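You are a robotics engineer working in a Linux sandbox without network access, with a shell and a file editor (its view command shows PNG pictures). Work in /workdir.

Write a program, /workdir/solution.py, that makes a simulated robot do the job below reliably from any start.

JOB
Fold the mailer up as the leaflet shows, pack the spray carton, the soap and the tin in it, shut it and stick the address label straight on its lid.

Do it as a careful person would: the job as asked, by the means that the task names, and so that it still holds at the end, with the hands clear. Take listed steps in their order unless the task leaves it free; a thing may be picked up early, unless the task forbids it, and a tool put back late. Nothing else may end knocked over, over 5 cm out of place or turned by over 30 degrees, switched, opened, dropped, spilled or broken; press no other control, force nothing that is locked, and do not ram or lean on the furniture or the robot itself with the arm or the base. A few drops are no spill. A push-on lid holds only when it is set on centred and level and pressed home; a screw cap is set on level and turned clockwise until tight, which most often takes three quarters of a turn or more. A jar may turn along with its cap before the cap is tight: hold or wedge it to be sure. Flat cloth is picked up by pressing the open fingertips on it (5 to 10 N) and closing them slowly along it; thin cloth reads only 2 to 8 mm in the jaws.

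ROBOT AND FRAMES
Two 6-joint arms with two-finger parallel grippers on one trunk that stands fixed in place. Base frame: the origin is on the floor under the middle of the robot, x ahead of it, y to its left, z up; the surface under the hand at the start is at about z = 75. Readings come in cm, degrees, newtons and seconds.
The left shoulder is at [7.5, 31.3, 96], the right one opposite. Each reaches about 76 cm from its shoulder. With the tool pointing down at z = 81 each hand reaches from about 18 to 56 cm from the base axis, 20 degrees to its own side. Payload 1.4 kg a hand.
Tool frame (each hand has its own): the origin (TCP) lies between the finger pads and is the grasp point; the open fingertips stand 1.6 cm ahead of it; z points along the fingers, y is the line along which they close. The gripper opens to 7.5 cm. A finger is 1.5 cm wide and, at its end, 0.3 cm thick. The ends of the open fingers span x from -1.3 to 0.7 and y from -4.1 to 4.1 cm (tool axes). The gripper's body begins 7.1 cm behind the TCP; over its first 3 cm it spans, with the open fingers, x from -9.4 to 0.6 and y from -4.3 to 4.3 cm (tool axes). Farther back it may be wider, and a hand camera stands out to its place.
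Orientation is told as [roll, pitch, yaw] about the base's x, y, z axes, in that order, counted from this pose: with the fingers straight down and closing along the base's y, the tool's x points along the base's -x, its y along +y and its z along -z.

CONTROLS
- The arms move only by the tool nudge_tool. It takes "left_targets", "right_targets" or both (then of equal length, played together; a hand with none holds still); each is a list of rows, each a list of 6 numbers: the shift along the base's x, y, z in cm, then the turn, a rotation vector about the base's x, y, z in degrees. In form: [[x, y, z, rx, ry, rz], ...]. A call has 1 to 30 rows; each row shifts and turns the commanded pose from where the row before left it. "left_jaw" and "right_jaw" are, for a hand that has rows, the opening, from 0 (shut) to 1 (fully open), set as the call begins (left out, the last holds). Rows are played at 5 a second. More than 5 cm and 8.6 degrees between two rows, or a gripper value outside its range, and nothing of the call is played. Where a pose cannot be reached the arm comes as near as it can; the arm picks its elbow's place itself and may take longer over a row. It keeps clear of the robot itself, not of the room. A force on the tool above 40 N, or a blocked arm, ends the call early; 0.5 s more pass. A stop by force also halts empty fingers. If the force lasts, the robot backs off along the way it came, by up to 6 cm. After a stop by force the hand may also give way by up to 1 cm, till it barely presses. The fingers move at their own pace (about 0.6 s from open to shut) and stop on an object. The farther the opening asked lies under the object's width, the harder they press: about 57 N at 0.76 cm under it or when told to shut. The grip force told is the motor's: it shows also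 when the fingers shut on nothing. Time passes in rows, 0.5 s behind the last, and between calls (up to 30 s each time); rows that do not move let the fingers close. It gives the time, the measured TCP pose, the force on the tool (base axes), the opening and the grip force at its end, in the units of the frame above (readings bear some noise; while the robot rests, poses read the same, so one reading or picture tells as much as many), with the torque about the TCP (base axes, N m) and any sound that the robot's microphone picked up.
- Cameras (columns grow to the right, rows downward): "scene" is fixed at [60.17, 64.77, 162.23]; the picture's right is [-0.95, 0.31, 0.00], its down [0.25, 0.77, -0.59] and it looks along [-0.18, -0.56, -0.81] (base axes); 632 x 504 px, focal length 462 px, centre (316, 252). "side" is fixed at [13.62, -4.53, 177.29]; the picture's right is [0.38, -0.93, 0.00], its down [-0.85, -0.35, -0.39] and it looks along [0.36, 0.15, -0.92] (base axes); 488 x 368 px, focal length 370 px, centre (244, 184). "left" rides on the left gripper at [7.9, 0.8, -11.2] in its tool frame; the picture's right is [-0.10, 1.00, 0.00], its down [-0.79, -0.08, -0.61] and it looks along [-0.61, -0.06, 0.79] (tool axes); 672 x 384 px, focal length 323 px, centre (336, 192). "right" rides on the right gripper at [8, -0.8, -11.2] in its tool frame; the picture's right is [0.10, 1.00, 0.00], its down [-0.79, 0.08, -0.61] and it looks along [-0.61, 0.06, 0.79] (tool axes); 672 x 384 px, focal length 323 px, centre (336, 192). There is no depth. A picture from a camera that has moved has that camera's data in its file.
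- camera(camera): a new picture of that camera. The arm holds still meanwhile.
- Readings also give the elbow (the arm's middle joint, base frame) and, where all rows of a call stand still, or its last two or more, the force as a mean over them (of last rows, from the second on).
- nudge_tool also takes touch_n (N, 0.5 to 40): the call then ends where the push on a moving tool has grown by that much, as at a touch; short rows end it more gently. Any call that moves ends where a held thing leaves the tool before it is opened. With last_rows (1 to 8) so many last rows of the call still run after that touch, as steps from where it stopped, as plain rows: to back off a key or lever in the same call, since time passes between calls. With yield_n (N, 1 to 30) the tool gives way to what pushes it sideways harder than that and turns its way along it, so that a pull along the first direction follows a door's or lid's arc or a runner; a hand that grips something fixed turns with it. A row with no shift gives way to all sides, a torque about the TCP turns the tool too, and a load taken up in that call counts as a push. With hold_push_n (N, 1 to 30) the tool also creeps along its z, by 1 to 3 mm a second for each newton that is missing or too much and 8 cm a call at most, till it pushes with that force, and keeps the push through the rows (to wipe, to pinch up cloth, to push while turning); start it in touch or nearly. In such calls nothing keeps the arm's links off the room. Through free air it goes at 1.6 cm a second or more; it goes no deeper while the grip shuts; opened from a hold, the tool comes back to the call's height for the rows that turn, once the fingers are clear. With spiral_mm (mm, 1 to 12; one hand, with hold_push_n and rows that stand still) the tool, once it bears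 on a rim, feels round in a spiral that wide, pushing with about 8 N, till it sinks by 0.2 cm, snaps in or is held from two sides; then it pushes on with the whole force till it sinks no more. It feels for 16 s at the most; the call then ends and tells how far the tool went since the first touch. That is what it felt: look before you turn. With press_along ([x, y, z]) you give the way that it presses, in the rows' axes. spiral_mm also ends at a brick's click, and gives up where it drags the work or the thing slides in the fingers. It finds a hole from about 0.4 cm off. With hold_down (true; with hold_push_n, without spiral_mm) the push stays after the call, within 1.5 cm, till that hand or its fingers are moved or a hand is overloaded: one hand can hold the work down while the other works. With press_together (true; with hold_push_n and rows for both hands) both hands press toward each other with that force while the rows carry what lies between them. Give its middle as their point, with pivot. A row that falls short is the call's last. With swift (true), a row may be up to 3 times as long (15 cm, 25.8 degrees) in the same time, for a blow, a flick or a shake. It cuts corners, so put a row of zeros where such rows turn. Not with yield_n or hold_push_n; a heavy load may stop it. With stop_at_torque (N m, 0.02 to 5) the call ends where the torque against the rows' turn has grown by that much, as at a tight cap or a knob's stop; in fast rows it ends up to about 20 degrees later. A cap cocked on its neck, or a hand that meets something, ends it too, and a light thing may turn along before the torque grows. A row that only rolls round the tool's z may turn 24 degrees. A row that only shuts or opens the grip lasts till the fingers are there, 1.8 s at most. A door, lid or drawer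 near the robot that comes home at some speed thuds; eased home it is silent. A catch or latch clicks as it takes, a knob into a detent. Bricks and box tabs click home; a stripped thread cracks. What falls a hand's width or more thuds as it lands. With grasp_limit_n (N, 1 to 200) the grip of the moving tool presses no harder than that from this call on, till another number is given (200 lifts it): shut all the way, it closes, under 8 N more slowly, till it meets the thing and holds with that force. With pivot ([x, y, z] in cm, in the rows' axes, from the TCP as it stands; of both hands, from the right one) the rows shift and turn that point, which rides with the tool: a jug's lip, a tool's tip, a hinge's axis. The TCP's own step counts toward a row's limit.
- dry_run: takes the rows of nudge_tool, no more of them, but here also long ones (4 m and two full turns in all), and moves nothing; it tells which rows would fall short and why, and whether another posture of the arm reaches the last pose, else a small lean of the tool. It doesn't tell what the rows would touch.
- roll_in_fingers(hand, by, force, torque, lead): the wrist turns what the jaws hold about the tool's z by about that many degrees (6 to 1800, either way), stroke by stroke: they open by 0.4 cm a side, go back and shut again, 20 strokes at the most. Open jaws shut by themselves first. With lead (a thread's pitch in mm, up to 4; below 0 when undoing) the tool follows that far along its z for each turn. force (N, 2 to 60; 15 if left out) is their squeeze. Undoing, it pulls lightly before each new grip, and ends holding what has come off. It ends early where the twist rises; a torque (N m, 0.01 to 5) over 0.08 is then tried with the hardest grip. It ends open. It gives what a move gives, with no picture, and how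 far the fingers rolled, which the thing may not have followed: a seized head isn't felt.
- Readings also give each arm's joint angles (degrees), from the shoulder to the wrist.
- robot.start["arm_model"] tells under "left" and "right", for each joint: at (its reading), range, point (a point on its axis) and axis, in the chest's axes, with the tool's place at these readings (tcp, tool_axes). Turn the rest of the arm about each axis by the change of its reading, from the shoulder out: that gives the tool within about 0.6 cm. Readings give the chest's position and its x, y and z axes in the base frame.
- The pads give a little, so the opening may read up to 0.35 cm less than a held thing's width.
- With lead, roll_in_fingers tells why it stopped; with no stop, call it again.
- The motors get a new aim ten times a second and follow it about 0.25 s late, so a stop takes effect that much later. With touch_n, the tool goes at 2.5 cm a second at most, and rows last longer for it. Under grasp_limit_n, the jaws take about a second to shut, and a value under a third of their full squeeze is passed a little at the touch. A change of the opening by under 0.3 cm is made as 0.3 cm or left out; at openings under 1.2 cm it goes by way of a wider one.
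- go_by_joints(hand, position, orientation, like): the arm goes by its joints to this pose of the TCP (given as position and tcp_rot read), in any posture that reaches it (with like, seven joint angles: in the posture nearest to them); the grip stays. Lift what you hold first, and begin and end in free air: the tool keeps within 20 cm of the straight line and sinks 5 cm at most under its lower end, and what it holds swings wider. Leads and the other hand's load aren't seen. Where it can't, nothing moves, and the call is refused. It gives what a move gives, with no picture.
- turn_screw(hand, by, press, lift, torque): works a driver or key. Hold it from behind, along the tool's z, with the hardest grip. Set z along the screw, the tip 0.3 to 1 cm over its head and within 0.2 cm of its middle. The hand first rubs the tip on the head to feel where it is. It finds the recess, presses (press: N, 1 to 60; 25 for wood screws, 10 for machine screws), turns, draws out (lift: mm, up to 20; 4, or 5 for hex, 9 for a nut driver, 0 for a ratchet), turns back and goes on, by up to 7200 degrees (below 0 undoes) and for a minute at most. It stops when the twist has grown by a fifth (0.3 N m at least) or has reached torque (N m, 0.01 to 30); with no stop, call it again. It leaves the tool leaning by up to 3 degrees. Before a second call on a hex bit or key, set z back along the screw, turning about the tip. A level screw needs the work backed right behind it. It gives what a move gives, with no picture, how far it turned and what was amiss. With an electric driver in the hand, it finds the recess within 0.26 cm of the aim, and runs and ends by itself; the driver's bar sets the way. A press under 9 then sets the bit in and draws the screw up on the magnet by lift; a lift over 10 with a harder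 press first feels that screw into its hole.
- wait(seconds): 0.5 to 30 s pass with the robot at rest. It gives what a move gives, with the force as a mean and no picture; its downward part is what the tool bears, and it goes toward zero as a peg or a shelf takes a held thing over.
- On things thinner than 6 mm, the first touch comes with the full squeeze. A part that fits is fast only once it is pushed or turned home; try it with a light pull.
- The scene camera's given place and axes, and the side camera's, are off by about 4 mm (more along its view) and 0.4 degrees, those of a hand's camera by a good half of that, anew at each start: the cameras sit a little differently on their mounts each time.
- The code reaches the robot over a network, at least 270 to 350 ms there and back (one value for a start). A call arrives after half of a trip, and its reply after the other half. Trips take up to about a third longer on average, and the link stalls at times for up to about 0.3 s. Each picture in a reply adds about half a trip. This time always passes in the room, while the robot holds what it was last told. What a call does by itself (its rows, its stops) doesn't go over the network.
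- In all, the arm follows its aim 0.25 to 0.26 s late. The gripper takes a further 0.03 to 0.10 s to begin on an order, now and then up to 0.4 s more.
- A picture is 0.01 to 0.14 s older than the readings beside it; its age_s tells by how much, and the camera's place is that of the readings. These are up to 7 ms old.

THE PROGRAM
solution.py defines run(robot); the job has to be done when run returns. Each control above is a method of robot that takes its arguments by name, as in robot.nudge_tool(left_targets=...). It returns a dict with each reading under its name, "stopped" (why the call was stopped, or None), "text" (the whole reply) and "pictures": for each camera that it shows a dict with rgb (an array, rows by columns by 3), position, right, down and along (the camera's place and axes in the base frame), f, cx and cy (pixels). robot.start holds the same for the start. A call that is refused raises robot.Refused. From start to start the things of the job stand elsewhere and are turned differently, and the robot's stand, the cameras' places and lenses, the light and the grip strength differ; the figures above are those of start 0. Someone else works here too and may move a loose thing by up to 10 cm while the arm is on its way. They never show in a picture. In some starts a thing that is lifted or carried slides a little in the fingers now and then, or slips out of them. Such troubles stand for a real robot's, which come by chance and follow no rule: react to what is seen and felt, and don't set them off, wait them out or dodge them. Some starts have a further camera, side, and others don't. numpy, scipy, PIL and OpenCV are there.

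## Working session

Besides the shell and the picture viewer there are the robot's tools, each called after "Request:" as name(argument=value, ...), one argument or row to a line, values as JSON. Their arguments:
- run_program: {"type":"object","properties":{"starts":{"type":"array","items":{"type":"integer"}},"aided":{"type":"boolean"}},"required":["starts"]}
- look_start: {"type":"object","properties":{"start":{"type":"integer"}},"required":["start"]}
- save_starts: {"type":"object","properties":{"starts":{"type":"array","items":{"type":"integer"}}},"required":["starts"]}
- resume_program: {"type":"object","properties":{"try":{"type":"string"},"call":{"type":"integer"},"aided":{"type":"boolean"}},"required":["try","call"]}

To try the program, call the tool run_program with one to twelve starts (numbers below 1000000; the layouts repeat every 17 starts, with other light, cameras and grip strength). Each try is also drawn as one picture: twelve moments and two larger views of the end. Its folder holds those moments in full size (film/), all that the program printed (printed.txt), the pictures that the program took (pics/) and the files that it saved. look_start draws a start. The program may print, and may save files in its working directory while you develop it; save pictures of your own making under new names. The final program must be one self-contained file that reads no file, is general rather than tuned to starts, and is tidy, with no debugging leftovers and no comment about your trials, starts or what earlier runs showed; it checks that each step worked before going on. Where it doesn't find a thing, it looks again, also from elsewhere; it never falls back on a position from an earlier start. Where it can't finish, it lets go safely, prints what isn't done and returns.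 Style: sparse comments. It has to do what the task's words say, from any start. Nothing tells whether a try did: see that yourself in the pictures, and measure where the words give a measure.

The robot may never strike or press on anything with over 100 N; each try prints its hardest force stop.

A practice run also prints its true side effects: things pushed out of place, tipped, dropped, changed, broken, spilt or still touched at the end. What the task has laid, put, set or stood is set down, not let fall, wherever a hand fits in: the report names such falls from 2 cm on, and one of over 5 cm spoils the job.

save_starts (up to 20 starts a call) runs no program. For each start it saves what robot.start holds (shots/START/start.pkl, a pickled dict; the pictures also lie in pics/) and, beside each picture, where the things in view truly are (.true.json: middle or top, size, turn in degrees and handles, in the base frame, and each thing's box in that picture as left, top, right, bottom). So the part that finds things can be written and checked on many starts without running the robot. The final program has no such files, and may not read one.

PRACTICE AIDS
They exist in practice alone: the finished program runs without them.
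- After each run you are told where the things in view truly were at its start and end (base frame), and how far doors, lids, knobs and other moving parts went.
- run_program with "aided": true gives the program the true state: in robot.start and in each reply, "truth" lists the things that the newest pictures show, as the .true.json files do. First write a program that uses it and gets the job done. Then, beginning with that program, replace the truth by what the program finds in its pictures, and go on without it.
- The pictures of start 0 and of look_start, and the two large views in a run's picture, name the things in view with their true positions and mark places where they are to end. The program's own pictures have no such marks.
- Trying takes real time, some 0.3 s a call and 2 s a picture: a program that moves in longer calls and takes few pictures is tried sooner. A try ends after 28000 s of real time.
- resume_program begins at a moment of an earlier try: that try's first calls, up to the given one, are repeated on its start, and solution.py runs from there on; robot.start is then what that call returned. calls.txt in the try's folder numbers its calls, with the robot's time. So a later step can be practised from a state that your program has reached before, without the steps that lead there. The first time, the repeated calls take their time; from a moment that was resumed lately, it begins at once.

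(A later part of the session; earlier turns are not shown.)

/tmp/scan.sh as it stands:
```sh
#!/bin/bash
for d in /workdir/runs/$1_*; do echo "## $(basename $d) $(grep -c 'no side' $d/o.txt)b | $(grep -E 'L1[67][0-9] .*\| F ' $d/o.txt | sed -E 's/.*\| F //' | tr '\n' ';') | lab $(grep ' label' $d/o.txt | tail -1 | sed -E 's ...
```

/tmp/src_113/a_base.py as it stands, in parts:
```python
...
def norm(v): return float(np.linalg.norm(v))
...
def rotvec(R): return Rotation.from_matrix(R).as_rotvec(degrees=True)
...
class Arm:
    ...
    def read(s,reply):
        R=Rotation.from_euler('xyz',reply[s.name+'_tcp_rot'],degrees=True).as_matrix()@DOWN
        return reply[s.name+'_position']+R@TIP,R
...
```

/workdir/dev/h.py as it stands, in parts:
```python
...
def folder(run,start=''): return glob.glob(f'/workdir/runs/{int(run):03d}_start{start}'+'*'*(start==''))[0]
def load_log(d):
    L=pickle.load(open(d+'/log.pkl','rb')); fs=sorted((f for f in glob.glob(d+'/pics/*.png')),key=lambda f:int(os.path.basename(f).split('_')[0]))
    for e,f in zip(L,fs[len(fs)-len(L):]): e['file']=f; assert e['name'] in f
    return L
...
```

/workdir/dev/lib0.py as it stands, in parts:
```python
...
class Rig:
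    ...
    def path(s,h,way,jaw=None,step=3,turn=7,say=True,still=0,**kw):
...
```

Request:
run_program(
  starts=[153,154,155,156,157,161,162,165],
  aided=true,
)

```text
start 153: the program ran to its end; ended at 979 s after 563 calls; force stops 0; side effects: none; picture: runs/115_start153/film.png
truly, at the start (base frame, cm): mailer middle [40.9, 7.9, 75.1], turned -83.0 degrees; spray carton middle [49.9, 41.5, 75.9], turned 58.0 degrees; mailer inside top [41.3, 7.9, 75.3], turned -83.0 degrees; soap middle [39.6, -22.9, 75.8], turned -104.0 degrees; tin middle [52.5, 30.7, 75.8], turned 67.0 degrees; address label middle [61.0, -28.2, 82.5], turned -57.0 degrees; mailer right front ear middle [33.5, -5.2, 75.1], turned to -0.0 degrees (shut 90.0, open 0.0); mailer front wall middle [31.9, 6.7, 75.1], turned to 0.0 degrees (shut 90.0, open 0.0); mailer left front ear middle [30.5, 18.7, 75.1], turned to -0.0 degrees (shut 90.0, open 0.0); mailer right outer wall middle [42.5, -5.3, 75.1], turned to -0.0 degrees (shut 90.0, open 0.0); mailer right wall top middle [43.0, -9.1, 75.1], turned to 0.0 degrees (shut 90.0, open 0.0); mailer right inner wall middle [43.5, -12.8, 75.1], turned to 0.0 degrees (shut 90.0, open 0.0); mailer left outer wall middle [39.2, 21.1, 75.1], turned to -0.0 degrees (shut 90.0, open 0.0); mailer left wall top middle [38.7, 24.8, 75.1], turned to 0.0 degrees (shut 90.0, open 0.0); mailer left inner wall middle [38.2, 28.5, 75.1], turned to 0.0 degrees (shut 90.0, open 0.0); mailer left back ear middle [48.2, 20.9, 75.1], turned to 0.0 degrees (shut 90.0, open 0.0)
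truly, at the end (base frame, cm): address label middle [40.5, -1.5, 82.0], turned -91.0 degrees; mailer right wall top middle [40.3, -8.5, 82.1], turned to 85.0 degrees (shut 90.0, open 0.0); mailer left wall top middle [40.4, 10.6, 82.1], turned to 88.0 degrees (shut 90.0, open 0.0); mailer right front ear middle [37.1, -8.4, 78.5], turned to 89.5 degrees (shut 90.0, open 0.0); mailer right outer wall middle [40.3, -8.8, 78.6], turned to 89.6 degrees (shut 90.0, open 0.0); mailer left outer wall middle [40.4, 10.9, 78.6], turned to 89.6 degrees (shut 90.0, open 0.0); mailer right lid wing middle [40.5, -7.7, 79.3], turned to 89.2 degrees (shut 90.0, open 0.0); mailer left lid wing middle [40.5, 9.8, 79.3], turned to 89.2 degrees (shut 90.0, open 0.0); mailer right inner wall middle [40.3, -8.1, 78.7], turned to 94.4 degrees (shut 90.0, open 0.0); mailer left inner wall middle [40.4, 10.2, 78.7], turned to 91.4 degrees (shut 90.0, open 0.0); mailer lid middle [40.4, 1.0, 81.8], turned to 91.4 degrees (shut 90.0, open 0.0); mailer front wall middle [34.6, 1.1, 78.6], turned to 89.4 degrees (shut 90.0, open 0.0); mailer tuck flap middle [34.9, 1.1, 78.5], turned to 88.2 degrees (shut 90.0, open 0.0); mailer back wall middle [45.9, 1.0, 78.6], turned to 91.0 degrees (shut 90.0, open 0.0); label feeder middle [64.6, -25.8, 78.7], turned -57.0 degrees
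truly, parts that move: mailer right front ear turns from 90 (shut) to 0 (open) degrees: -0 at the start, -1.6 to 172 on the way, 89.5 at the end; mailer front wall turns from 90 (shut) to 0 (open) degrees: 0 at the start, 0 to 132.4 on the way, 89.4 at the end; mailer left front ear turns from 90 (shut) to 0 (open) degrees: -0 at the start, -0 to 172 on the way, 89.6 at the end; mailer right outer wall turns from 90 (shut) to 0 (open) degrees: -0 at the start, -0.2 to 90.7 on the way, 89.6 at the end; mailer right wall top turns from 90 (shut) to 0 (open) degrees: 0 at the start, -0.1 to 89.3 on the way, 85 at the end; mailer right inner wall turns from 90 (shut) to 0 (open) degrees: 0 at the start, 0 to 94.4 on the way, 94.4 at the end; mailer left outer wall turns from 90 (shut) to 0 (open) degrees: -0 at the start, -0.2 to 90.7 on the way, 89.6 at the end; mailer left wall top turns from 90 (shut) to 0 (open) degrees: 0 at the start, 0 to 97.8 on the way, 88 at the end

start 154: the program ran to its end; ended at 977 s after 581 calls; force stops 0; side effects: none; picture: runs/115_start154/film.png
truly, at the start (base frame, cm): mailer middle [45.6, -1.1, 75.1], turned -65.0 degrees; spray carton middle [42.1, 31.3, 75.9], turned 37.0 degrees; mailer inside top [46.0, -1.0, 75.3], turned -65.0 degrees; soap middle [38.9, -32.6, 75.8], turned -35.0 degrees; tin middle [64.2, 30.2, 75.8], turned 52.0 degrees; address label middle [53.0, -43.1, 82.5], turned -59.0 degrees; mailer left front ear middle [32.4, 6.0, 75.1], turned to -0.0 degrees (shut 90.0, open 0.0); mailer left wall top middle [38.4, 14.4, 75.1], turned to 0.0 degrees (shut 90.0, open 0.0); mailer left outer wall middle [40.0, 10.9, 75.1], turned to -0.0 degrees (shut 90.0, open 0.0); mailer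 left inner wall middle [36.8, 17.8, 75.1], turned to 0.0 degrees (shut 90.0, open 0.0); mailer front wall middle [37.4, -4.9, 75.1], turned to 0.0 degrees (shut 90.0, open 0.0); mailer left back ear middle [48.7, 13.5, 75.1], turned to 0.0 degrees (shut 90.0, open 0.0); mailer back wall middle [53.9, 2.7, 75.1], turned to -0.0 degrees (shut 90.0, open 0.0); mailer right front ear middle [42.5, -15.8, 75.1], turned to -0.0 degrees (shut 90.0, open 0.0); mailer left lid wing middle [57.2, 16.7, 75.1], turned to 0.0 degrees (shut 90.0, open 0.0); mailer lid middle [62.0, 6.5, 75.1], turned to -0.0 degrees (shut 90.0, open 0.0)
truly, at the end (base frame, cm): address label middle [41.3, -1.2, 82.0], turned -90.0 degrees; mailer left wall top middle [41.2, 10.2, 82.1], turned to 87.4 degrees (shut 90.0, open 0.0); mailer right wall top middle [41.5, -8.9, 82.1], turned to 88.4 degrees (shut 90.0, open 0.0); mailer right front ear middle [38.3, -8.9, 78.5], turned to 89.5 degrees (shut 90.0, open 0.0); mailer left outer wall middle [41.2, 10.5, 78.6], turned to 89.6 degrees (shut 90.0, open 0.0); mailer right outer wall middle [41.5, -9.2, 78.6], turned to 89.6 degrees (shut 90.0, open 0.0); mailer left lid wing middle [41.4, 9.4, 79.3], turned to 89.2 degrees (shut 90.0, open 0.0); mailer right lid wing middle [41.7, -8.1, 79.3], turned to 89.2 degrees (shut 90.0, open 0.0); mailer left inner wall middle [41.2, 9.8, 78.7], turned to 92.0 degrees (shut 90.0, open 0.0); mailer right inner wall middle [41.5, -8.5, 78.7], turned to 91.0 degrees (shut 90.0, open 0.0); mailer lid middle [41.4, 0.6, 81.8], turned to 91.4 degrees (shut 90.0, open 0.0); mailer front wall middle [35.7, 0.6, 78.6], turned to 89.4 degrees (shut 90.0, open 0.0); mailer tuck flap middle [36.0, 0.6, 78.5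], turned to 88.2 degrees (shut 90.0, open 0.0); mailer back wall middle [47.0, 0.7, 78.6], turned to 91.0 degrees (shut 90.0, open 0.0); label feeder middle [56.7, -40.9, 78.7], turned -59.0 degrees
truly, parts that move: mailer left front ear turns from 90 (shut) to 0 (open) degrees: -0 at the start, -0 to 172 on the way, 89.5 at the end; mailer left wall top turns from 90 (shut) to 0 (open) degrees: 0 at the start, 0 to 97.6 on the way, 87.4 at the end; mailer left outer wall turns from 90 (shut) to 0 (open) degrees: -0 at the start, -0.1 to 90.7 on the way, 89.6 at the end; mailer left inner wall turns from 90 (shut) to 0 (open) degrees: 0 at the start, 0 to 110.1 on the way, 92 at the end; mailer front wall turns from 90 (shut) to 0 (open) degrees: 0 at the start, 0 to 132.9 on the way, 89.4 at the end; mailer left back ear turns from 90 (shut) to 0 (open) degrees: 0 at the start, 0 to 172 on the way, 89.5 at the end; mailer back wall turns from 90 (shut) to 0 (open) degrees: -0 at the start, -0.1 to 92.5 on the way, 91 at the end; mailer right front ear turns from 90 (shut) to 0 (open) degrees: -0 at the start, -2 to 172 on the way, 89.5 at the end

start 155: the program ran to its end; ended at 937 s after 535 calls; force stops 0; side effects: none; picture: runs/115_start155/film.png
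truly, at the start (base frame, cm): mailer middle [38.0, 6.1, 75.1], turned -101.0 degrees; spray carton middle [40.7, 38.9, 75.9], turned 129.0 degrees; mailer inside top [38.3, 6.0, 75.3], turned -101.0 degrees; soap middle [42.1, -21.2, 75.8], turned -112.0 degrees; tin middle [61.6, 26.3, 75.8], turned -54.0 degrees; address label middle [57.0, -27.7, 82.5], turned -73.0 degrees; mailer left front ear middle [31.5, 19.6, 75.1], turned to -0.0 degrees (shut 90.0, open 0.0); mailer front wall middle [29.0, 7.8, 75.1], turned to 0.0 degrees (shut 90.0, open 0.0); mailer left outer wall middle [40.5, 19.2, 75.1], turned to -0.0 degrees (shut 90.0, open 0.0); mailer left wall top middle [41.2, 22.9, 75.1], turned to 0.0 degrees (shut 90.0, open 0.0); mailer left inner wall middle [42.0, 26.5, 75.1], turned to 0.0 degrees (shut 90.0, open 0.0); mailer left back ear middle [49.1, 16.2, 75.1], turned to 0.0 degrees (shut 90.0, open 0.0); mailer right front ear middle [26.8, -4.0, 75.1], turned to -0.0 degrees (shut 90.0, open 0.0); mailer back wall middle [46.9, 4.3, 75.1], turned to -0.0 degrees (shut 90.0, open 0.0); mailer right outer wall middle [35.4, -6.9, 75.1], turned to -0.0 degrees (shut 90.0, open 0.0); mailer right inner wall middle [34.0, -14.3, 75.1], turned to 0.0 degrees (shut 90.0, open 0.0)
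truly, at the end (base frame, cm): mailer middle [42.2, 0.8, 75.1], turned -89.0 degrees; mailer inside top [42.6, 0.8, 75.3], turned -89.0 degrees; soap middle [41.9, -5.2, 76.1], turned -179.0 degrees; tin middle [40.6, 3.6, 76.1], turned -50.0 degrees; address label middle [42.4, -0.9, 82.0], turned -90.0 degrees; mailer right wall top middle [42.4, -8.7, 82.1], turned to 87.8 degrees (shut 90.0, open 0.0); mailer left wall top middle [42.0, 10.3, 82.1], turned to 88.1 degrees (shut 90.0, open 0.0); mailer right front ear middle [39.2, -8.8, 78.5], turned to 89.5 degrees (shut 90.0, open 0.0); mailer right outer wall middle [42.4, -9.1, 78.6], turned to 89.6 degrees (shut 90.0, open 0.0); mailer left front ear middle [38.8, 10.2, 78.5], turned to 89.6 degrees (shut 90.0, open 0.0); mailer right lid wing middle [42.5, -7.9, 79.3], turned to 89.3 degrees (shut 90.0, open 0.0); mailer right inner wall middle [42.4, -8.4, 78.7], turned to 91.6 degrees (shut 90.0, open 0.0); mailer left outer wall middle [42.0, 10.6, 78.6], turned to 89.6 degrees (shut 90.0, open 0.0); mailer left lid wing middle [42.2, 9.5, 79.3], turned to 89.2 degrees (shut 90.0, open 0.0); mailer left inner wall middle [42.0, 9.9, 78.7], turned to 91.3 degrees (shut 90.0, open 0.0); mailer right back ear middle [45.4, -8.7, 78.4], turned to 89.5 degrees (shut 90.0, open 0.0)
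truly, parts that move: mailer left front ear turns from 90 (shut) to 0 (open) degrees: -0 at the start, -0 to 172 on the way, 89.6 at the end; mailer front wall turns from 90 (shut) to 0 (open) degrees: 0 at the start, 0 to 134 on the way, 89.4 at the end; mailer left outer wall turns from 90 (shut) to 0 (open) degrees: -0 at the start, -0 to 90.5 on the way, 89.6 at the end; mailer left wall top turns from 90 (shut) to 0 (open) degrees: 0 at the start, 0 to 97.8 on the way, 88.1 at the end; mailer left inner wall turns from 90 (shut) to 0 (open) degrees: 0 at the start, 0 to 104.7 on the way, 91.3 at the end; mailer left back ear turns from 90 (shut) to 0 (open) degrees: 0 at the start, 0 to 172 on the way, 89.5 at the end; mailer right front ear turns from 90 (shut) to 0 (open) degrees: -0 at the start, -1.7 to 172 on the way, 89.5 at the end; mailer back wall turns from 90 (shut) to 0 (open) degrees: -0 at the start, -0 to 92.5 on the way, 91 at the end

start 156: the program ran to its end; ended at 1015 s after 583 calls; force stops 0; side effects: none; picture: runs/115_start156/film.png
truly, at the start (base frame, cm): mailer middle [40.2, 9.2, 75.1], turned -89.0 degrees; spray carton middle [42.0, 47.9, 75.9], turned -150.0 degrees; mailer inside top [40.6, 9.3, 75.3], turned -89.0 degrees; soap middle [31.4, -19.2, 75.8], turned 57.0 degrees; tin middle [29.3, 31.5, 75.8], turned 24.0 degrees; address label middle [54.8, -23.6, 82.5], turned -67.0 degrees; mailer left front ear middle [30.9, 21.1, 75.1], turned to -0.0 degrees (shut 90.0, open 0.0); mailer right front ear middle [31.5, -3.0, 75.1], turned to -0.0 degrees (shut 90.0, open 0.0); mailer left outer wall middle [39.9, 22.5, 75.1], turned to -0.0 degrees (shut 90.0, open 0.0); mailer left wall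 top middle [39.8, 26.3, 75.1], turned to 0.0 degrees (shut 90.0, open 0.0); mailer left inner wall middle [39.7, 30.1, 75.1], turned to 0.0 degrees (shut 90.0, open 0.0); mailer front wall middle [31.1, 9.0, 75.1], turned to 0.0 degrees (shut 90.0, open 0.0); mailer right outer wall middle [40.5, -4.0, 75.1], turned to -0.0 degrees (shut 90.0, open 0.0); mailer right wall top middle [40.6, -7.8, 75.1], turned to 0.0 degrees (shut 90.0, open 0.0); mailer right inner wall middle [40.6, -11.6, 75.1], turned to 0.0 degrees (shut 90.0, open 0.0); mailer left back ear middle [48.9, 21.5, 75.1], turned to 0.0 degrees (shut 90.0, open 0.0)
truly, at the end (base frame, cm): address label middle [41.0, -1.3, 82.0], turned -90.0 degrees; mailer left wall top middle [40.9, 10.1, 82.1], turned to 87.8 degrees (shut 90.0, open 0.0); mailer right wall top middle [41.2, -8.9, 82.1], turned to 88.2 degrees (shut 90.0, open 0.0); mailer left outer wall middle [40.9, 10.5, 78.6], turned to 89.6 degrees (shut 90.0, open 0.0); mailer right outer wall middle [41.2, -9.2, 78.6], turned to 89.6 degrees (shut 90.0, open 0.0); mailer left lid wing middle [41.1, 9.4, 79.3], turned to 89.2 degrees (shut 90.0, open 0.0); mailer right lid wing middle [41.3, -8.1, 79.3], turned to 89.2 degrees (shut 90.0, open 0.0); mailer left inner wall middle [40.9, 9.8, 78.7], turned to 91.6 degrees (shut 90.0, open 0.0); mailer right inner wall middle [41.2, -8.5, 78.7], turned to 91.2 degrees (shut 90.0, open 0.0); mailer lid middle [41.1, 0.6, 81.8], turned to 91.5 degrees (shut 90.0, open 0.0); mailer front wall middle [35.3, 0.5, 78.6], turned to 89.4 degrees (shut 90.0, open 0.0); mailer tuck flap middle [35.6, 0.6, 78.5], turned to 88.1 degrees (shut 90.0, open 0.0); label feeder middle [58.7, -21.9, 78.7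], turned -67.0 degrees; mailer back wall middle [46.6, 0.7, 78.6], turned to 90.9 degrees (shut 90.0, open 0.0)
truly, parts that move: mailer left front ear turns from 90 (shut) to 0 (open) degrees: -0 at the start, -1.9 to 172 on the way, 89.5 at the end; mailer right front ear turns from 90 (shut) to 0 (open) degrees: -0 at the start, -1.9 to 172 on the way, 89.5 at the end; mailer left outer wall turns from 90 (shut) to 0 (open) degrees: -0 at the start, -0 to 90.5 on the way, 89.6 at the end; mailer left wall top turns from 90 (shut) to 0 (open) degrees: 0 at the start, 0 to 97.9 on the way, 87.8 at the end; mailer left inner wall turns from 90 (shut) to 0 (open) degrees: 0 at the start, 0 to 108.7 on the way, 91.6 at the end; mailer front wall turns from 90 (shut) to 0 (open) degrees: 0 at the start, 0 to 135.4 on the way, 89.4 at the end; mailer right outer wall turns from 90 (shut) to 0 (open) degrees: -0 at the start, -0 to 90.6 on the way, 89.6 at the end; mailer right wall top turns from 90 (shut) to 0 (open) degrees: 0 at the start, 0 to 98.6 on the way, 88.2 at the end

start 157: the program ran to its end; ended at 950 s after 559 calls; force stops 0; side effects: none; picture: runs/115_start157/film.png
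truly, at the start (base frame, cm): mailer middle [32.6, 6.7, 75.1], turned -93.0 degrees; spray carton middle [48.4, 46.3, 75.9], turned 73.0 degrees; mailer inside top [33.0, 6.7, 75.3], turned -93.0 degrees; soap middle [35.4, -27.4, 75.8], turned -124.0 degrees; tin middle [64.2, 22.0, 75.8], turned 35.0 degrees; address label middle [48.5, -22.6, 82.5], turned -122.0 degrees; mailer right front ear middle [23.0, -4.8, 75.1], turned to -0.0 degrees (shut 90.0, open 0.0); mailer right outer wall middle [31.8, -6.6, 75.1], turned to -0.0 degrees (shut 90.0, open 0.0); mailer right wall top middle [31.6, -10.3, 75.1], turned to 0.0 degrees (shut 90.0, open 0.0); mailer right inner wall middle [31.4, -14.1, 75.1], turned to 0.0 degrees (shut 90.0, open 0.0); mailer front wall middle [23.5, 7.2, 75.1], turned to -0.0 degrees (shut 90.0, open 0.0); mailer right back ear middle [40.9, -5.8, 75.1], turned to 0.0 degrees (shut 90.0, open 0.0); mailer back wall middle [41.7, 6.2, 75.1], turned to -0.0 degrees (shut 90.0, open 0.0); mailer left inner wall middle [33.7, 27.5, 75.1], turned to 0.0 degrees (shut 90.0, open 0.0); mailer right lid wing middle [50.0, -5.5, 75.1], turned to 0.0 degrees (shut 90.0, open 0.0); mailer left front ear middle [24.3, 19.2, 75.1], turned to -0.0 degrees (shut 90.0, open 0.0)
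truly, at the end (base frame, cm): address label middle [40.0, -1.4, 82.0], turned -91.0 degrees; mailer right wall top middle [40.1, -8.8, 82.1], turned to 89.7 degrees (shut 90.0, open 0.0); mailer left wall top middle [40.4, 10.3, 82.1], turned to 89.2 degrees (shut 90.0, open 0.0); mailer right front ear middle [37.0, -8.7, 78.5], turned to 89.5 degrees (shut 90.0, open 0.0); mailer left front ear middle [37.3, 10.3, 78.5], turned to 89.6 degrees (shut 90.0, open 0.0); mailer right outer wall middle [40.1, -9.1, 78.6], turned to 89.6 degrees (shut 90.0, open 0.0); mailer left outer wall middle [40.5, 10.6, 78.6], turned to 89.6 degrees (shut 90.0, open 0.0); mailer right lid wing middle [40.3, -8.0, 79.3], turned to 89.2 degrees (shut 90.0, open 0.0); mailer right inner wall middle [40.1, -8.4, 78.7], turned to 89.7 degrees (shut 90.0, open 0.0); mailer left lid wing middle [40.6, 9.5, 79.3], turned to 89.2 degrees (shut 90.0, open 0.0); mailer left inner wall middle [40.4, 9.9, 78.7], turned to 90.2 degrees (shut 90.0, open 0.0); label feeder middle [52.2, -24.9, 78.7], turned -122.0 degrees; mailer lid middle [40.3, 0.7, 81.8], turned to 91.4 degrees (shut 90.0, open 0.0); mailer front wall middle [34.6, 0.8, 78.6], turned to 89.3 degrees (shut 90.0, open 0.0); mailer tuck flap middle [34.9, 0.8, 78.5], turned to 88.2 degrees (shut 90.0, open 0.0); mailer back wall middle [45.9, 0.6, 78.6], turned to 91.0 degrees (shut 90.0, open 0.0)
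truly, parts that move: mailer right front ear turns from 90 (shut) to 0 (open) degrees: -0 at the start, -2.5 to 172 on the way, 89.5 at the end; mailer right outer wall turns from 90 (shut) to 0 (open) degrees: -0 at the start, -0 to 90.5 on the way, 89.6 at the end; mailer right wall top turns from 90 (shut) to 0 (open) degrees: 0 at the start, 0 to 98.7 on the way, 89.7 at the end; mailer right inner wall turns from 90 (shut) to 0 (open) degrees: 0 at the start, 0 to 110.8 on the way, 89.7 at the end; mailer front wall turns from 90 (shut) to 0 (open) degrees: -0 at the start, -0 to 135.8 on the way, 89.3 at the end; mailer right back ear turns from 90 (shut) to 0 (open) degrees: 0 at the start, 0 to 172 on the way, 89.5 at the end; mailer back wall turns from 90 (shut) to 0 (open) degrees: -0 at the start, -0 to 92.4 on the way, 91 at the end; mailer left inner wall turns from 90 (shut) to 0 (open) degrees: 0 at the start, 0 to 104.9 on the way, 90.2 at the end

start 161: the program ran to its end; ended at 925 s after 516 calls; force stops 0; side effects: none; picture: runs/115_start161/film.png
truly, at the start (base frame, cm): mailer middle [35.7, 1.1, 75.1], turned -94.0 degrees; spray carton middle [59.0, 26.3, 75.9], turned 156.0 degrees; mailer inside top [36.1, 1.1, 75.3], turned -94.0 degrees; soap middle [39.8, -31.9, 75.8], turned 88.0 degrees; tin middle [43.0, 31.1, 75.8], turned 151.0 degrees; address label middle [53.4, -26.9, 82.5], turned -92.0 degrees; mailer left front ear middle [27.7, 13.8, 75.1], turned to -0.0 degrees (shut 90.0, open 0.0); mailer right outer wall middle [34.7, -12.2, 75.1], turned to -0.0 degrees (shut 90.0, open 0.0); mailer right front ear middle [25.9, -10.2, 75.1], turned to -0.0 degrees (shut 90.0, open 0.0); mailer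 right wall top middle [34.4, -15.9, 75.1], turned to 0.0 degrees (shut 90.0, open 0.0); mailer left outer wall middle [36.7, 14.4, 75.1], turned to -0.0 degrees (shut 90.0, open 0.0); mailer left wall top middle [37.0, 18.1, 75.1], turned to 0.0 degrees (shut 90.0, open 0.0); mailer right inner wall middle [34.2, -19.6, 75.1], turned to 0.0 degrees (shut 90.0, open 0.0); mailer left inner wall middle [37.3, 21.9, 75.1], turned to 0.0 degrees (shut 90.0, open 0.0); mailer right back ear middle [43.8, -11.5, 75.1], turned to 0.0 degrees (shut 90.0, open 0.0); mailer front wall middle [26.7, 1.8, 75.1], turned to -0.0 degrees (shut 90.0, open 0.0)
truly, at the end (base frame, cm): mailer middle [40.0, 1.0, 75.1], turned -91.0 degrees; spray carton middle [42.8, 3.6, 76.2], turned 89.0 degrees; mailer inside top [40.4, 1.0, 75.3], turned -91.0 degrees; soap middle [40.0, -4.8, 76.1], turned 180.0 degrees; address label middle [40.1, -0.4, 82.0], turned -92.0 degrees; mailer right wall top middle [39.9, -8.5, 82.1], turned to 87.9 degrees (shut 90.0, open 0.0); mailer left wall top middle [40.1, 10.5, 82.1], turned to 87.9 degrees (shut 90.0, open 0.0); mailer right front ear middle [36.7, -8.5, 78.5], turned to 89.5 degrees (shut 90.0, open 0.0); mailer right outer wall middle [39.9, -8.8, 78.6], turned to 89.6 degrees (shut 90.0, open 0.0); mailer right lid wing middle [40.1, -7.7, 79.3], turned to 89.2 degrees (shut 90.0, open 0.0); mailer right inner wall middle [39.9, -8.1, 78.7], turned to 91.5 degrees (shut 90.0, open 0.0); mailer left front ear middle [36.9, 10.6, 78.5], turned to 89.6 degrees (shut 90.0, open 0.0); mailer left outer wall middle [40.1, 10.9, 78.6], turned to 89.6 degrees (shut 90.0, open 0.0); mailer left lid wing middle [40.2, 9.8, 79.3], turned to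 89.2 degrees (shut 90.0, open 0.0); mailer left inner wall middle [40.1, 10.2, 78.7], turned to 91.5 degrees (shut 90.0, open 0.0); mailer left back ear middle [43.2, 10.5, 78.4], turned to 89.5 degrees (shut 90.0, open 0.0)
truly, parts that move: mailer left front ear turns from 90 (shut) to 0 (open) degrees: -0 at the start, -1 to 172 on the way, 89.6 at the end; mailer right outer wall turns from 90 (shut) to 0 (open) degrees: -0 at the start, -0.1 to 90.7 on the way, 89.6 at the end; mailer right front ear turns from 90 (shut) to 0 (open) degrees: -0 at the start, -1.7 to 172 on the way, 89.5 at the end; mailer right wall top turns from 90 (shut) to 0 (open) degrees: 0 at the start, 0 to 90.3 on the way, 87.9 at the end; mailer left outer wall turns from 90 (shut) to 0 (open) degrees: -0 at the start, -0.1 to 90.6 on the way, 89.6 at the end; mailer left wall top turns from 90 (shut) to 0 (open) degrees: 0 at the start, 0 to 97.6 on the way, 87.9 at the end; mailer right inner wall turns from 90 (shut) to 0 (open) degrees: 0 at the start, 0 to 104.6 on the way, 91.5 at the end; mailer left inner wall turns from 90 (shut) to 0 (open) degrees: 0 at the start, 0 to 110.4 on the way, 91.5 at the end

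start 162: the program ran to its end; ended at 1025 s after 580 calls; force stops 0; side effects: none; picture: runs/115_start162/film.png
truly, at the start (base frame, cm): mailer middle [29.5, 7.9, 75.1], turned -80.0 degrees; spray carton middle [58.8, 37.4, 75.9], turned 84.0 degrees; mailer inside top [29.9, 8.0, 75.3], turned -80.0 degrees; soap middle [49.3, -11.7, 75.8], turned -1.0 degrees; tin middle [39.8, 35.5, 75.8], turned -80.0 degrees; address label middle [39.6, -25.0, 82.5], turned -122.0 degrees; mailer left back ear middle [36.4, 21.3, 75.1], turned to 0.0 degrees (shut 90.0, open 0.0); mailer left wall top middle [26.7, 24.8, 75.1], turned to 0.0 degrees (shut 90.0, open 0.0); mailer left outer wall middle [27.3, 21.1, 75.1], turned to -0.0 degrees (shut 90.0, open 0.0); mailer left inner wall middle [26.1, 28.5, 75.1], turned to 0.0 degrees (shut 90.0, open 0.0); mailer left lid wing middle [45.4, 22.0, 75.1], turned to 0.0 degrees (shut 90.0, open 0.0); label feeder middle [43.2, -27.3, 78.7], turned -122.0 degrees; mailer back wall middle [38.5, 9.5, 75.1], turned to -0.0 degrees (shut 90.0, open 0.0); mailer left front ear middle [18.7, 18.3, 75.1], turned to -0.0 degrees (shut 90.0, open 0.0); mailer lid middle [47.3, 10.9, 75.1], turned to -0.0 degrees (shut 90.0, open 0.0); mailer front wall middle [20.6, 6.4, 75.1], turned to 0.0 degrees (shut 90.0, open 0.0)
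truly, at the end (base frame, cm): address label middle [41.5, -0.7, 82.0], turned -90.0 degrees; mailer right wall top middle [41.2, -8.5, 82.1], turned to 88.4 degrees (shut 90.0, open 0.0); mailer left wall top middle [41.2, 10.5, 82.1], turned to 87.9 degrees (shut 90.0, open 0.0); label feeder middle [43.2, -27.3, 78.7], turned -122.0 degrees; mailer left front ear middle [38.0, 10.5, 78.5], turned to 89.6 degrees (shut 90.0, open 0.0); mailer right outer wall middle [41.2, -8.9, 78.6], turned to 89.6 degrees (shut 90.0, open 0.0); mailer left outer wall middle [41.2, 10.8, 78.6], turned to 89.6 degrees (shut 90.0, open 0.0); mailer right lid wing middle [41.3, -7.7, 79.3], turned to 89.2 degrees (shut 90.0, open 0.0); mailer left lid wing middle [41.4, 9.7, 79.3], turned to 89.2 degrees (shut 90.0, open 0.0); mailer right inner wall middle [41.2, -8.1, 78.7], turned to 91.0 degrees (shut 90.0, open 0.0); mailer left inner wall middle [41.2, 10.1, 78.7], turned to 91.5 degrees (shut 90.0, open 0.0); mailer lid middle [41.2, 1.0, 81.8], turned to 91.5 degrees (shut 90.0, open 0.0); mailer front wall middle [35.5, 1.0, 78.6], turned to 89.4 degrees (shut 90.0, open 0.0); mailer tuck flap middle [35.8, 1.0, 78.5], turned to 88.1 degrees (shut 90.0, open 0.0); mailer back wall middle [46.8, 1.0, 78.6], turned to 90.9 degrees (shut 90.0, open 0.0); mailer leaflet middle [74.8, 13.2, 88.3], turned -90.0 degrees
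truly, parts that move: mailer left back ear turns from 90 (shut) to 0 (open) degrees: 0 at the start, -0.1 to 172 on the way, 89.8 at the end; mailer left wall top turns from 90 (shut) to 0 (open) degrees: 0 at the start, 0 to 97.7 on the way, 87.9 at the end; mailer left outer wall turns from 90 (shut) to 0 (open) degrees: -0 at the start, -0.1 to 90.4 on the way, 89.6 at the end; mailer left inner wall turns from 90 (shut) to 0 (open) degrees: 0 at the start, 0 to 109.9 on the way, 91.5 at the end; mailer left lid wing turns from 90 (shut) to 0 (open) degrees: 0 at the start, -1.2 to 163.6 on the way, 89.2 at the end; mailer back wall turns from 90 (shut) to 0 (open) degrees: -0 at the start, -0 to 92.4 on the way, 90.9 at the end; mailer left front ear turns from 90 (shut) to 0 (open) degrees: -0 at the start, -2.5 to 172 on the way, 89.6 at the end; mailer lid turns from 90 (shut) to 0 (open) degrees: -0 at the start, -33.8 to 91.5 on the way, 91.5 at the end

start 165: the program ran to its end; ended at 1046 s after 586 calls; force stops 0; side effects: none; picture: runs/115_start165/film.png
truly, at the start (base frame, cm): mailer middle [28.2, 0.6, 75.1], turned -75.0 degrees; spray carton middle [36.5, 25.9, 75.9], turned -23.0 degrees; mailer inside top [28.6, 0.7, 75.3], turned -75.0 degrees; soap middle [49.7, -15.4, 75.8], turned 119.0 degrees; tin middle [35.9, 42.2, 75.8], turned 61.0 degrees; address label middle [35.2, -30.3, 82.5], turned -102.0 degrees; mailer left back ear middle [33.7, 14.5, 75.1], turned to 0.0 degrees (shut 90.0, open 0.0); mailer left outer wall middle [24.8, 13.4, 75.1], turned to -0.0 degrees (shut 90.0, open 0.0); mailer left wall top middle [23.8, 17.1, 75.1], turned to 0.0 degrees (shut 90.0, open 0.0); mailer left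 inner wall middle [22.8, 20.7, 75.1], turned to 0.0 degrees (shut 90.0, open 0.0); mailer right front ear middle [22.6, -13.3, 75.1], turned to -0.0 degrees (shut 90.0, open 0.0); mailer left lid wing middle [42.7, 16.1, 75.1], turned to 0.0 degrees (shut 90.0, open 0.0); mailer right outer wall middle [31.6, -12.3, 75.1], turned to -0.0 degrees (shut 90.0, open 0.0); mailer back wall middle [37.0, 2.9, 75.1], turned to -0.0 degrees (shut 90.0, open 0.0); mailer front wall middle [19.4, -1.8, 75.1], turned to 0.0 degrees (shut 90.0, open 0.0); mailer left front ear middle [16.4, 9.9, 75.1], turned to -0.0 degrees (shut 90.0, open 0.0)
truly, at the end (base frame, cm): address label middle [40.8, -11.5, 82.1], turned -97.0 degrees; mailer right wall top middle [36.5, -17.7, 82.1], turned to 88.1 degrees (shut 90.0, open 0.0); mailer right lid wing middle [36.5, -16.9, 79.3], turned to 89.2 degrees (shut 90.0, open 0.0); mailer right front ear middle [33.4, -18.2, 78.5], turned to 89.5 degrees (shut 90.0, open 0.0); mailer right outer wall middle [36.5, -18.0, 78.6], turned to 89.6 degrees (shut 90.0, open 0.0); mailer right inner wall middle [36.4, -17.3, 78.7], turned to 91.3 degrees (shut 90.0, open 0.0); mailer lid middle [35.0, -8.3, 81.8], turned to 91.3 degrees (shut 90.0, open 0.0); label feeder middle [39.4, -31.1, 78.7], turned -102.0 degrees; mailer front wall middle [29.4, -9.2, 78.6], turned to 89.4 degrees (shut 90.0, open 0.0); mailer tuck flap middle [29.7, -9.1, 78.5], turned to 88.3 degrees (shut 90.0, open 0.0); mailer back wall middle [40.5, -7.4, 78.6], turned to 91.0 degrees (shut 90.0, open 0.0); mailer left wall top middle [33.5, 1.1, 82.1], turned to 87.5 degrees (shut 90.0, open 0.0); mailer left lid wing middle [33.7, 0.4, 79.3], turned to 89.2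 degrees (shut 90.0, open 0.0); mailer left outer wall middle [33.4, 1.5, 78.6], turned to 89.6 degrees (shut 90.0, open 0.0); mailer left inner wall middle [33.5, 0.8, 78.7], turned to 91.9 degrees (shut 90.0, open 0.0); mailer leaflet middle [69.3, 4.0, 88.3], turned -91.0 degrees
truly, parts that move: mailer left back ear turns from 90 (shut) to 0 (open) degrees: 0 at the start, -0.1 to 172 on the way, 89.5 at the end; mailer left outer wall turns from 90 (shut) to 0 (open) degrees: -0 at the start, -0 to 90.5 on the way, 89.6 at the end; mailer left wall top turns from 90 (shut) to 0 (open) degrees: 0 at the start, 0 to 97.6 on the way, 87.5 at the end; mailer left inner wall turns from 90 (shut) to 0 (open) degrees: 0 at the start, 0 to 109.4 on the way, 91.9 at the end; mailer right front ear turns from 90 (shut) to 0 (open) degrees: -0 at the start, -3.1 to 172 on the way, 89.5 at the end; mailer left lid wing turns from 90 (shut) to 0 (open) degrees: 0 at the start, 0 to 164.3 on the way, 89.2 at the end; mailer right outer wall turns from 90 (shut) to 0 (open) degrees: -0 at the start, -0.1 to 90.7 on the way, 89.6 at the end; mailer back wall turns from 90 (shut) to 0 (open) degrees: -0 at the start, -0 to 92.4 on the way, 91 at the end
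```

```bash
/tmp/scan.sh 115
```

```text
## 115_start153 0b | 93.0/92.5 B 86.8/87.8;93.1/92.5 B 81.8/81.9;87.2/86.7 B 86.4/86.5; | lab (([ 0.2, -2.5, 7. ]), -1.0)
survey:20 clear_t:9 drag:14 raise_f:31 raise_f:31 crease_:35 fold_fr:78 bar_wal:65 roll_wa:11 seat_wa:16 unbar:12 roll_wa:11 seat_wa:8 leave_w:9 pack:19 pack:18 pack:18 place_b:17 fold_wi:47 crease_:27 shut:24 take_la:19 stick_l:24 
## 115_start154 0b | 93.7/92.5 B 86.8/87.8;93.5/92.5 B 81.0/81.2;87.5/86.8 B 85.9/85.9; | lab (([-0.1, -1.8, 7. ]), -1.0)
survey:20 clear_t:18 drag:22 raise_f:31 raise_f:31 crease_:35 fold_fr:78 bar_wal:66 roll_wa:11 seat_wa:11 unbar:12 roll_wa:11 seat_wa:8 leave_w:9 pack:19 pack:18 pack:18 place_b:17 fold_wi:47 crease_:27 shut:24 take_la:23 stick_l:25 
## 115_start155 1b | 93.1/92.5 B 85.4/86.5;93.2/92.4 B 81.2/81.5;88.9/88.5 B 84.9/85.1; | lab (([ 0.2, -1.7, 7. ]), -1.0)
 !! 334 ['stopped in row 3 (left hand): the held thing left the tool
survey:19 clear_t:18 drag:12 raise_f:28 raise_f:28 crease_:33 fold_fr:70 bar_wal:59 roll_wa:11 seat_wa:8 unbar:10 roll_wa:11 seat_wa:11 leave_w:8 pack:29 pack:17 pack:17 place_b:15 fold_wi:42 crease_:25 shut:22 take_la:20 stick_l:22 
## 115_start156 0b | 93.3/92.4 B 87.3/88.3;91.4/90.6 B 83.2/83.5;87.6/86.8 B 87.4/87.3; | lab (([-0. , -1.9, 7. ]), -1.0)
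survey:20 clear_t:18 drag:14 raise_f:31 raise_f:31 crease_:35 fold_fr:78 bar_wal:64 roll_wa:11 seat_wa:8 unbar:12 roll_wa:11 seat_wa:8 leave_w:9 pack:19 pack:26 pack:26 place_b:17 fold_wi:47 crease_:27 shut:24 take_la:23 stick_l:24 
## 115_start157 0b | 87.4/87.2 B 89.6/90.6;86.7/86.3 B 87.6/88.3; | lab (([-0.4, -2.1, 7. ]), 0.0)
survey:20 clear_t:27 drag:14 raise_f:31 raise_f:31 crease_:35 fold_fr:78 bar_wal:51 roll_wa:11 seat_wa:8 unbar:12 roll_wa:11 seat_wa:8 leave_w:9 pack:19 pack:18 pack:18 place_b:17 fold_wi:47 crease_:27 shut:24 take_la:19 stick_l:24 
## 115_start161 1b | 92.9/92.5 B 88.2/88.4;93.1/92.3 B 81.4/81.2;88.8/88.3 B 85.3/85.1; | lab (([ 0.1, -1.4, 7. ]), -1.0)
survey:19 clear_t:18 drag:12 raise_f:28 raise_f:28 crease_:33 fold_fr:70 bar_wal:57 roll_wa:11 seat_wa:8 unbar:10 roll_wa:11 seat_wa:8 leave_w:8 pack:17 pack:17 pack:17 place_b:15 fold_wi:42 crease_:25 shut:22 take_la:17 stick_l:23 
## 115_start162 0b | 89.1/88.5 B 89.6/90.7;88.0/87.5 B 86.0/86.4; | lab (([ 0.2, -1.7, 7. ]), 0.0)
survey:20 clear_t:27 drag:22 raise_f:31 raise_f:31 crease_:35 fold_fr:78 bar_wal:52 roll_wa:11 seat_wa:19 unbar:12 roll_wa:11 seat_wa:8 leave_w:9 pack:19 pack:18 pack:18 place_b:17 fold_wi:47 crease_:27 shut:24 take_la:19 stick_l:25 
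## 115_start165 0b | 90.6/90.4 B 85.3/86.0;90.5/90.3 B 85.4/86.1;89.7/89.5 B 86.2/87.0; | lab == EXC call 586 Failed('the label does not lie straight on the lid') ['stick_label:67'] | @35.0,-8.3,9
== EXC call 586 Failed('the label does not lie straight on the lid') ['stick_label:67'] | @35.0,-8.3,9
survey:20 clear_t:27 drag:27 raise_f:31 raise_f:31 crease_:35 fold_fr:78 bar_wal:65 roll_wa:11 seat_wa:8 unbar:12 roll_wa:11 seat_wa:8 leave_w:9 pack:18 pack:18 pack:18 place_b:17 fold_wi:47 crease_:27 shut:24 take_la:19 stick_l:25 
```

```bash
cd /workdir; awk '/^== take_label/{f=1} f{print}' runs/115_start165/o.txt | sed 's/  */ /g' | cut -c1-200; echo; for d in runs/11[1235]_*; do python3 - $d <<'E'
import sys,re,numpy as np
d=sys.argv[1]; last=None; stage=''
for l in open(d+'/o.txt'):
    if l.startswith('=='): stage=l.split(' call')[0][3:]
    m=re.match(r'#(\d+) L(\d+).*@=\(([-\d.]+), ([-\d.]+), ([-\d]+)',l)
    if m:
        p=np.array([float(m[3]),float(m[4])])
        if last is not None and np.linalg.norm(p-last)>3 and not (stage.startswith('drag') and int(m[2]) in(85,86)) and int(m[2]) not in range(222,229): print(d,stage,m[1],'L'+m[2],last,p)
        last=p
E
done
```

```text
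== take_label call 542 t 964 | lid=91 rwin=89 tuck=88 @40.4,0.2,0
#543 L21 r [ -6.2 -21.9 16. ] e [-0.1 0.1 -0.3] F [1 0 1] g 5.98 | tuck=88
#544 L133 r [-10.4 -29.1 15. ] e [0.2 0. 0.3] F [3 1 1] g 7.48 | 
 @545 addre [ 35.1 -29.6 -11.9] err [-0.1 0.7 0.1] 70 1.0
#546 L133 r [-12.1 -28.7 10.5] e [ 0. 0.1 -0. ] F [1 1 2] g 3.06 | 
 @547 addre [ 34.9 -29.6 -11.8] err [-0.3 0.7 0.2] 61 1.0
#548 L31 r [-5.2 -0. 7.5] e [-0. -0.1 0.1] F [-2 2 4] g 3.06 | 
#549 L31 r [-2.7 -0. 7.5] e [-0. -0.1 -0. ] F [-2 -1 2] g 3.06 | 
#550 grip r 0.03 23.0 
#551 L32 r [-2.3 -0. 9.5] e [ 0.1 -0.1 -0.1] F [ 0 0 -4] g 0.03 | 
#552 L32 r [-1.4 -0. 13.5] e [ 0. -0.2 -0. ] F [-1 0 -3] g 0.03 | 
#553 L133 r [-2.7 -1.9 11.7] e [ 0. 0. -0.3] F [ 1 -6 1] g 0.03 | 
#554 L46 l [ 1. 3. 14.5] e [ 2.9 -3.4 4.7] F [-5 3 0] g 7.45 | 
 @558 L46 at [40.3 0.5 0.3] err [-0.1 0.3 0.3] 778 0.87 
 label 561 (array([-0.1, -2.2, 10.2]), 0.3, 26, 3, 133, 1.0) true (array([ 0. , -2.1, 9.9]), -2.0)
== stick_label call 561 t 992 | @40.4,0.2,0
#562 L60 r [-2.5 -1.8 10.2] e [ 0.2 0.1 -0.1] F [ 0 -3 0] g 0.03 | 
#563 L60 r [-2.7 -1.8 7.6] e [-0.3 0. 0.2] F [-1 0 2] g 0.03 | @=(40.3, 0.2, 1, 0)
#565 L61 l [ 2.3 -1.9 8.7] e [ 3.6 -3.7 4.5] F [-7 5 0] g 0.0 | @=(40.3, 0.3, 1, 0)
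#566 L61 l [ 2.3 -1.9 7.2] e [ 2. -1.9 1.8] F [1 1 1] g 0.0 | 
#567 L62 r [-2.7 -1.8 8.1] e [-0.3 -0.3 0.4] F [ 1 0 -2] g 1.05 | @=(40.2, 0.2, 1, 0)
#568 L62 r [-4. -1.8 8.1] e [-0.1 -0.3 0.4] F [ 1 -2 -2] g 1.05 | @=(39.0, 0.1, 1, 0)
#569 L62 r [-6.5 -1.8 8.7] e [-0.1 0. 0.4] F [ 1 -1 -2] g 1.05 | @=(36.6, 0.1, -5, 0)
#570 L63 r [ -4. -20. 16.] e [-0.4 -0.1 -0.1] F [-4 1 -1] g 1.05 | @=(35.0, -8.3, 9, 0)
#571 L65 l [ 2.3 -1.9 8.7] e [ 3.9 -3.7 5.2] F [-1 1 -2] g 0.0 | 
#572 L65 l [ 2.3 -1.9 7.2] e [ 1.9 -1.9 1.7] F [ 1 -1 2] g 0.0 | 
#573 L65 l [-0. -1.9 8.7] e [ 3.9 -3.9 5.2] F [ 4 -2 0] g 0.0 | 
#574 L65 l [-0. -1.9 7.2] e [ 2.2 -1.8 2.1] F [0 0 1] g 0.0 | 
#575 L65 l [-2.6 -1.9 8.7] e [ 3.9 -3.9 5.2] F [ 6 -3 -1] g 0.0 | 
#576 L65 l [-2.6 -1.9 7.2] e [ 2.1 -1.8 2.1] F [1 0 1] g 0.0 | 
#577 L66 l [-2.6 2.1 12.9] e [ 3.9 -3.6 4.9] F [-2 -1 -2] g 0.0 | 
#578 L93 l [-5.9 22. 18. ] e [ 3.7 -3.3 4.9] F [-5 2 -3] g 0.0 | 
#578 L93 r [ -6.1 -22. 18. ] e [-0.3 0.1 -0.1] F [-4 -1 -2] g 1.05 | 
 @582 L66 at [34.9 -7.8 9.4] err [-0.1 0.5 0.4] 898 0.82 tuck:83/88
 label 586 (array([ 0.9, -2.8, 7.3]), -14.3, 0, 0, 76, 0.42) true (array([ 5.2, -4.1, 7.1]), -16.0)
== EXC call 586 Failed('the label does not lie straight on the lid') ['stick_label:67'] | @35.0,-8.3,9

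runs/113_start130 insist bar_walls 321 L170 [40.2 14. ] [43.6 19. ]
runs/113_start130 insist bar_walls 326 L160 [43.6 19. ] [46.9 19. ]
runs/115_start165 stick_label 570 L63 [36.6  0.1] [35.  -8.3]
```

```bash
cd /workdir; awk '/^== insist shut/{f=1} f{print} /^== take_label/{exit}' runs/115_start165/o.txt | sed 's/  */ /g' | cut -c1-200 | tail -14; grep -E '^ *(53[3-9]|55[34]|56[45])\b' runs/115_start165/calls.txt | cut -c1-400; python3 - <<'E'
import sys; sys.path.insert(0,'/workdir/dev'); import h,numpy as np
L=h.load_log(h.folder(115,165))
for e in L:
    if e['n'] in(539,540,545,555,579):
        r=e['rig']; a=r.arms['left']; print(e['n'],'joints',r.last['left_joint angles'],'q',a.q,'sent',a.sent,'\n  cmd',a.command[0],'read',a.read(r.last)[0],'rot',h.M.rotvec(a.command[1]@a.read(r.last)[1].T),'fk sent',a.fk(a.sent,False)[0])
E
```

```text
 @527 L66 at [40.3 0.7 0.9] err [-0.1 0.3 -0.1] 592 0.89 
#528 L67 l [-1. 6. 11.7] e [ 0.2 -0. 0.3] F [ 6 -1 0] g 0.0 | 
#529 L67 l [-1.7 6. 10.2] e [-0.9 0.3 -0.2] F [1 0 2] g 0.0 | 
#530 L68 r [-3.4 -4. 10.5] e [-0.2 -0.1 -0.9] F [-4 -3 0] g 4.96 | @=(40.3, 0.3, 0, 0) tuck=103
#531 L68 r [ -3. -20. 15.] e [-0.3 0.1 -0.7] F [-6 2 -1] g 5.98 | front=89
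#532 L69 l [-2.1 6. 9. ] e [-0.8 0.3 -0.8] F [2 0 4] g 0.0 | lid=84 tuck=96
#533 L69 l [-2.3 6. 7.8] e [-0.7 0.3 0.1] F [ 1 2 10] g 0.0 | tuck=95
#534 L69 l [-2.3 6. 7.2] e [-0.7 0.4 0.4] F [-1 2 18] g 0.0 | lid=85 lwin=89 tuck=94
#535 L69 l [-2.3 6. 7.2] e [-0.7 0.5 0.1] F [-1 2 24] g 0.0 | lid=86 tuck=93
#537 L70 l [-2.3 6. 13. ] e [ 3.9 -3.4 4.8] F [-2 -1 -2] g 0.0 | @=(40.4, 0.2, 0, 0) lid=91 tuck=90
#538 L93 l [-5.6 22.1 18. ] e [ 3.7 -3.3 4.7] F [-5 2 -4] g 0.0 | 
#538 L93 r [ -6.4 -21.9 18. ] e [-0.4 0.2 -0.6] F [-3 -2 -1] g 5.98 | 
 @542 L72 at [40.3 0.6 0.6] err [-0.1 0.4 0.6] 1285 0.92 tuck:83/88
== take_label call 542 t 964 | lid=91 rwin=89 tuck=88 @40.4,0.2,0
533 938.2 s nudge_tool
534 939.7 s nudge_tool
535 941.4 s nudge_tool
536 957.3 s wait
537 960.5 s nudge_tool
538 963.7 s nudge_tool
539 964.1 s camera
553 987.9 s nudge_tool
554 991.8 s nudge_tool
564 1007.1 s nudge_tool
565 1008.1 s nudge_tool
539 joints [21.7, 8.2, 0.0, 91.9, 63.5, 95.7, 2.3] q [ 14.6    7.61 102.85  62.19  88.63   0.06] sent [ 14.02   8.54 102.39  62.74  89.1    0.48] 
  cmd [34.35 22.61 92.98] read [38.05 19.01 97.97] rot [-2.7  11.52  4.57] fk sent [34.35 22.61 92.98]
540 joints [21.7, 8.2, 0.0, 91.9, 63.5, 95.7, 2.3] q [ 14.6    7.61 102.85  62.19  88.63   0.06] sent [ 14.02   8.54 102.39  62.74  89.1    0.48] 
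  cmd [34.35 22.61 92.98] read [38.05 19.01 97.97] rot [-2.7  11.52  4.57] fk sent [34.35 22.61 92.98]
545 joints [21.6, 8.2, 0.0, 91.8, 63.6, 95.7, 2.3] q [ 14.6    7.61 102.85  62.19  88.63   0.06] sent [ 14.02   8.54 102.39  62.74  89.1    0.48] 
  cmd [34.35 22.61 92.98] read [38.1  19.04 98.02] rot [-2.68 11.61  4.46] fk sent [34.35 22.61 92.98]
555 joints [22.9, 35.0, 0.0, 73.5, 62.0, 60.6, 104.4] q [ 17.72  24.01 108.55  31.11  51.03 109.01] sent [ 18.3   25.02 109.01  30.56  50.56 109.43] 
  cmd [40.64  2.93 89.48] read [44.2   0.03 94.87] rot [-11.06   0.79   6.44] fk sent [40.64  2.93 89.48]
579 joints [21.9, 8.2, 0.0, 91.3, 63.9, 95.6, 2.3] q [ 14.9    7.68 102.76  62.19  88.62   0.37] sent [ 14.32   8.62 102.3   62.74  89.09   0.79] 
  cmd [34.35 22.4  92.98] read [38.01 18.86 98.18] rot [-2.62 11.56  4.69] fk sent [34.35 22.43 92.98]
```

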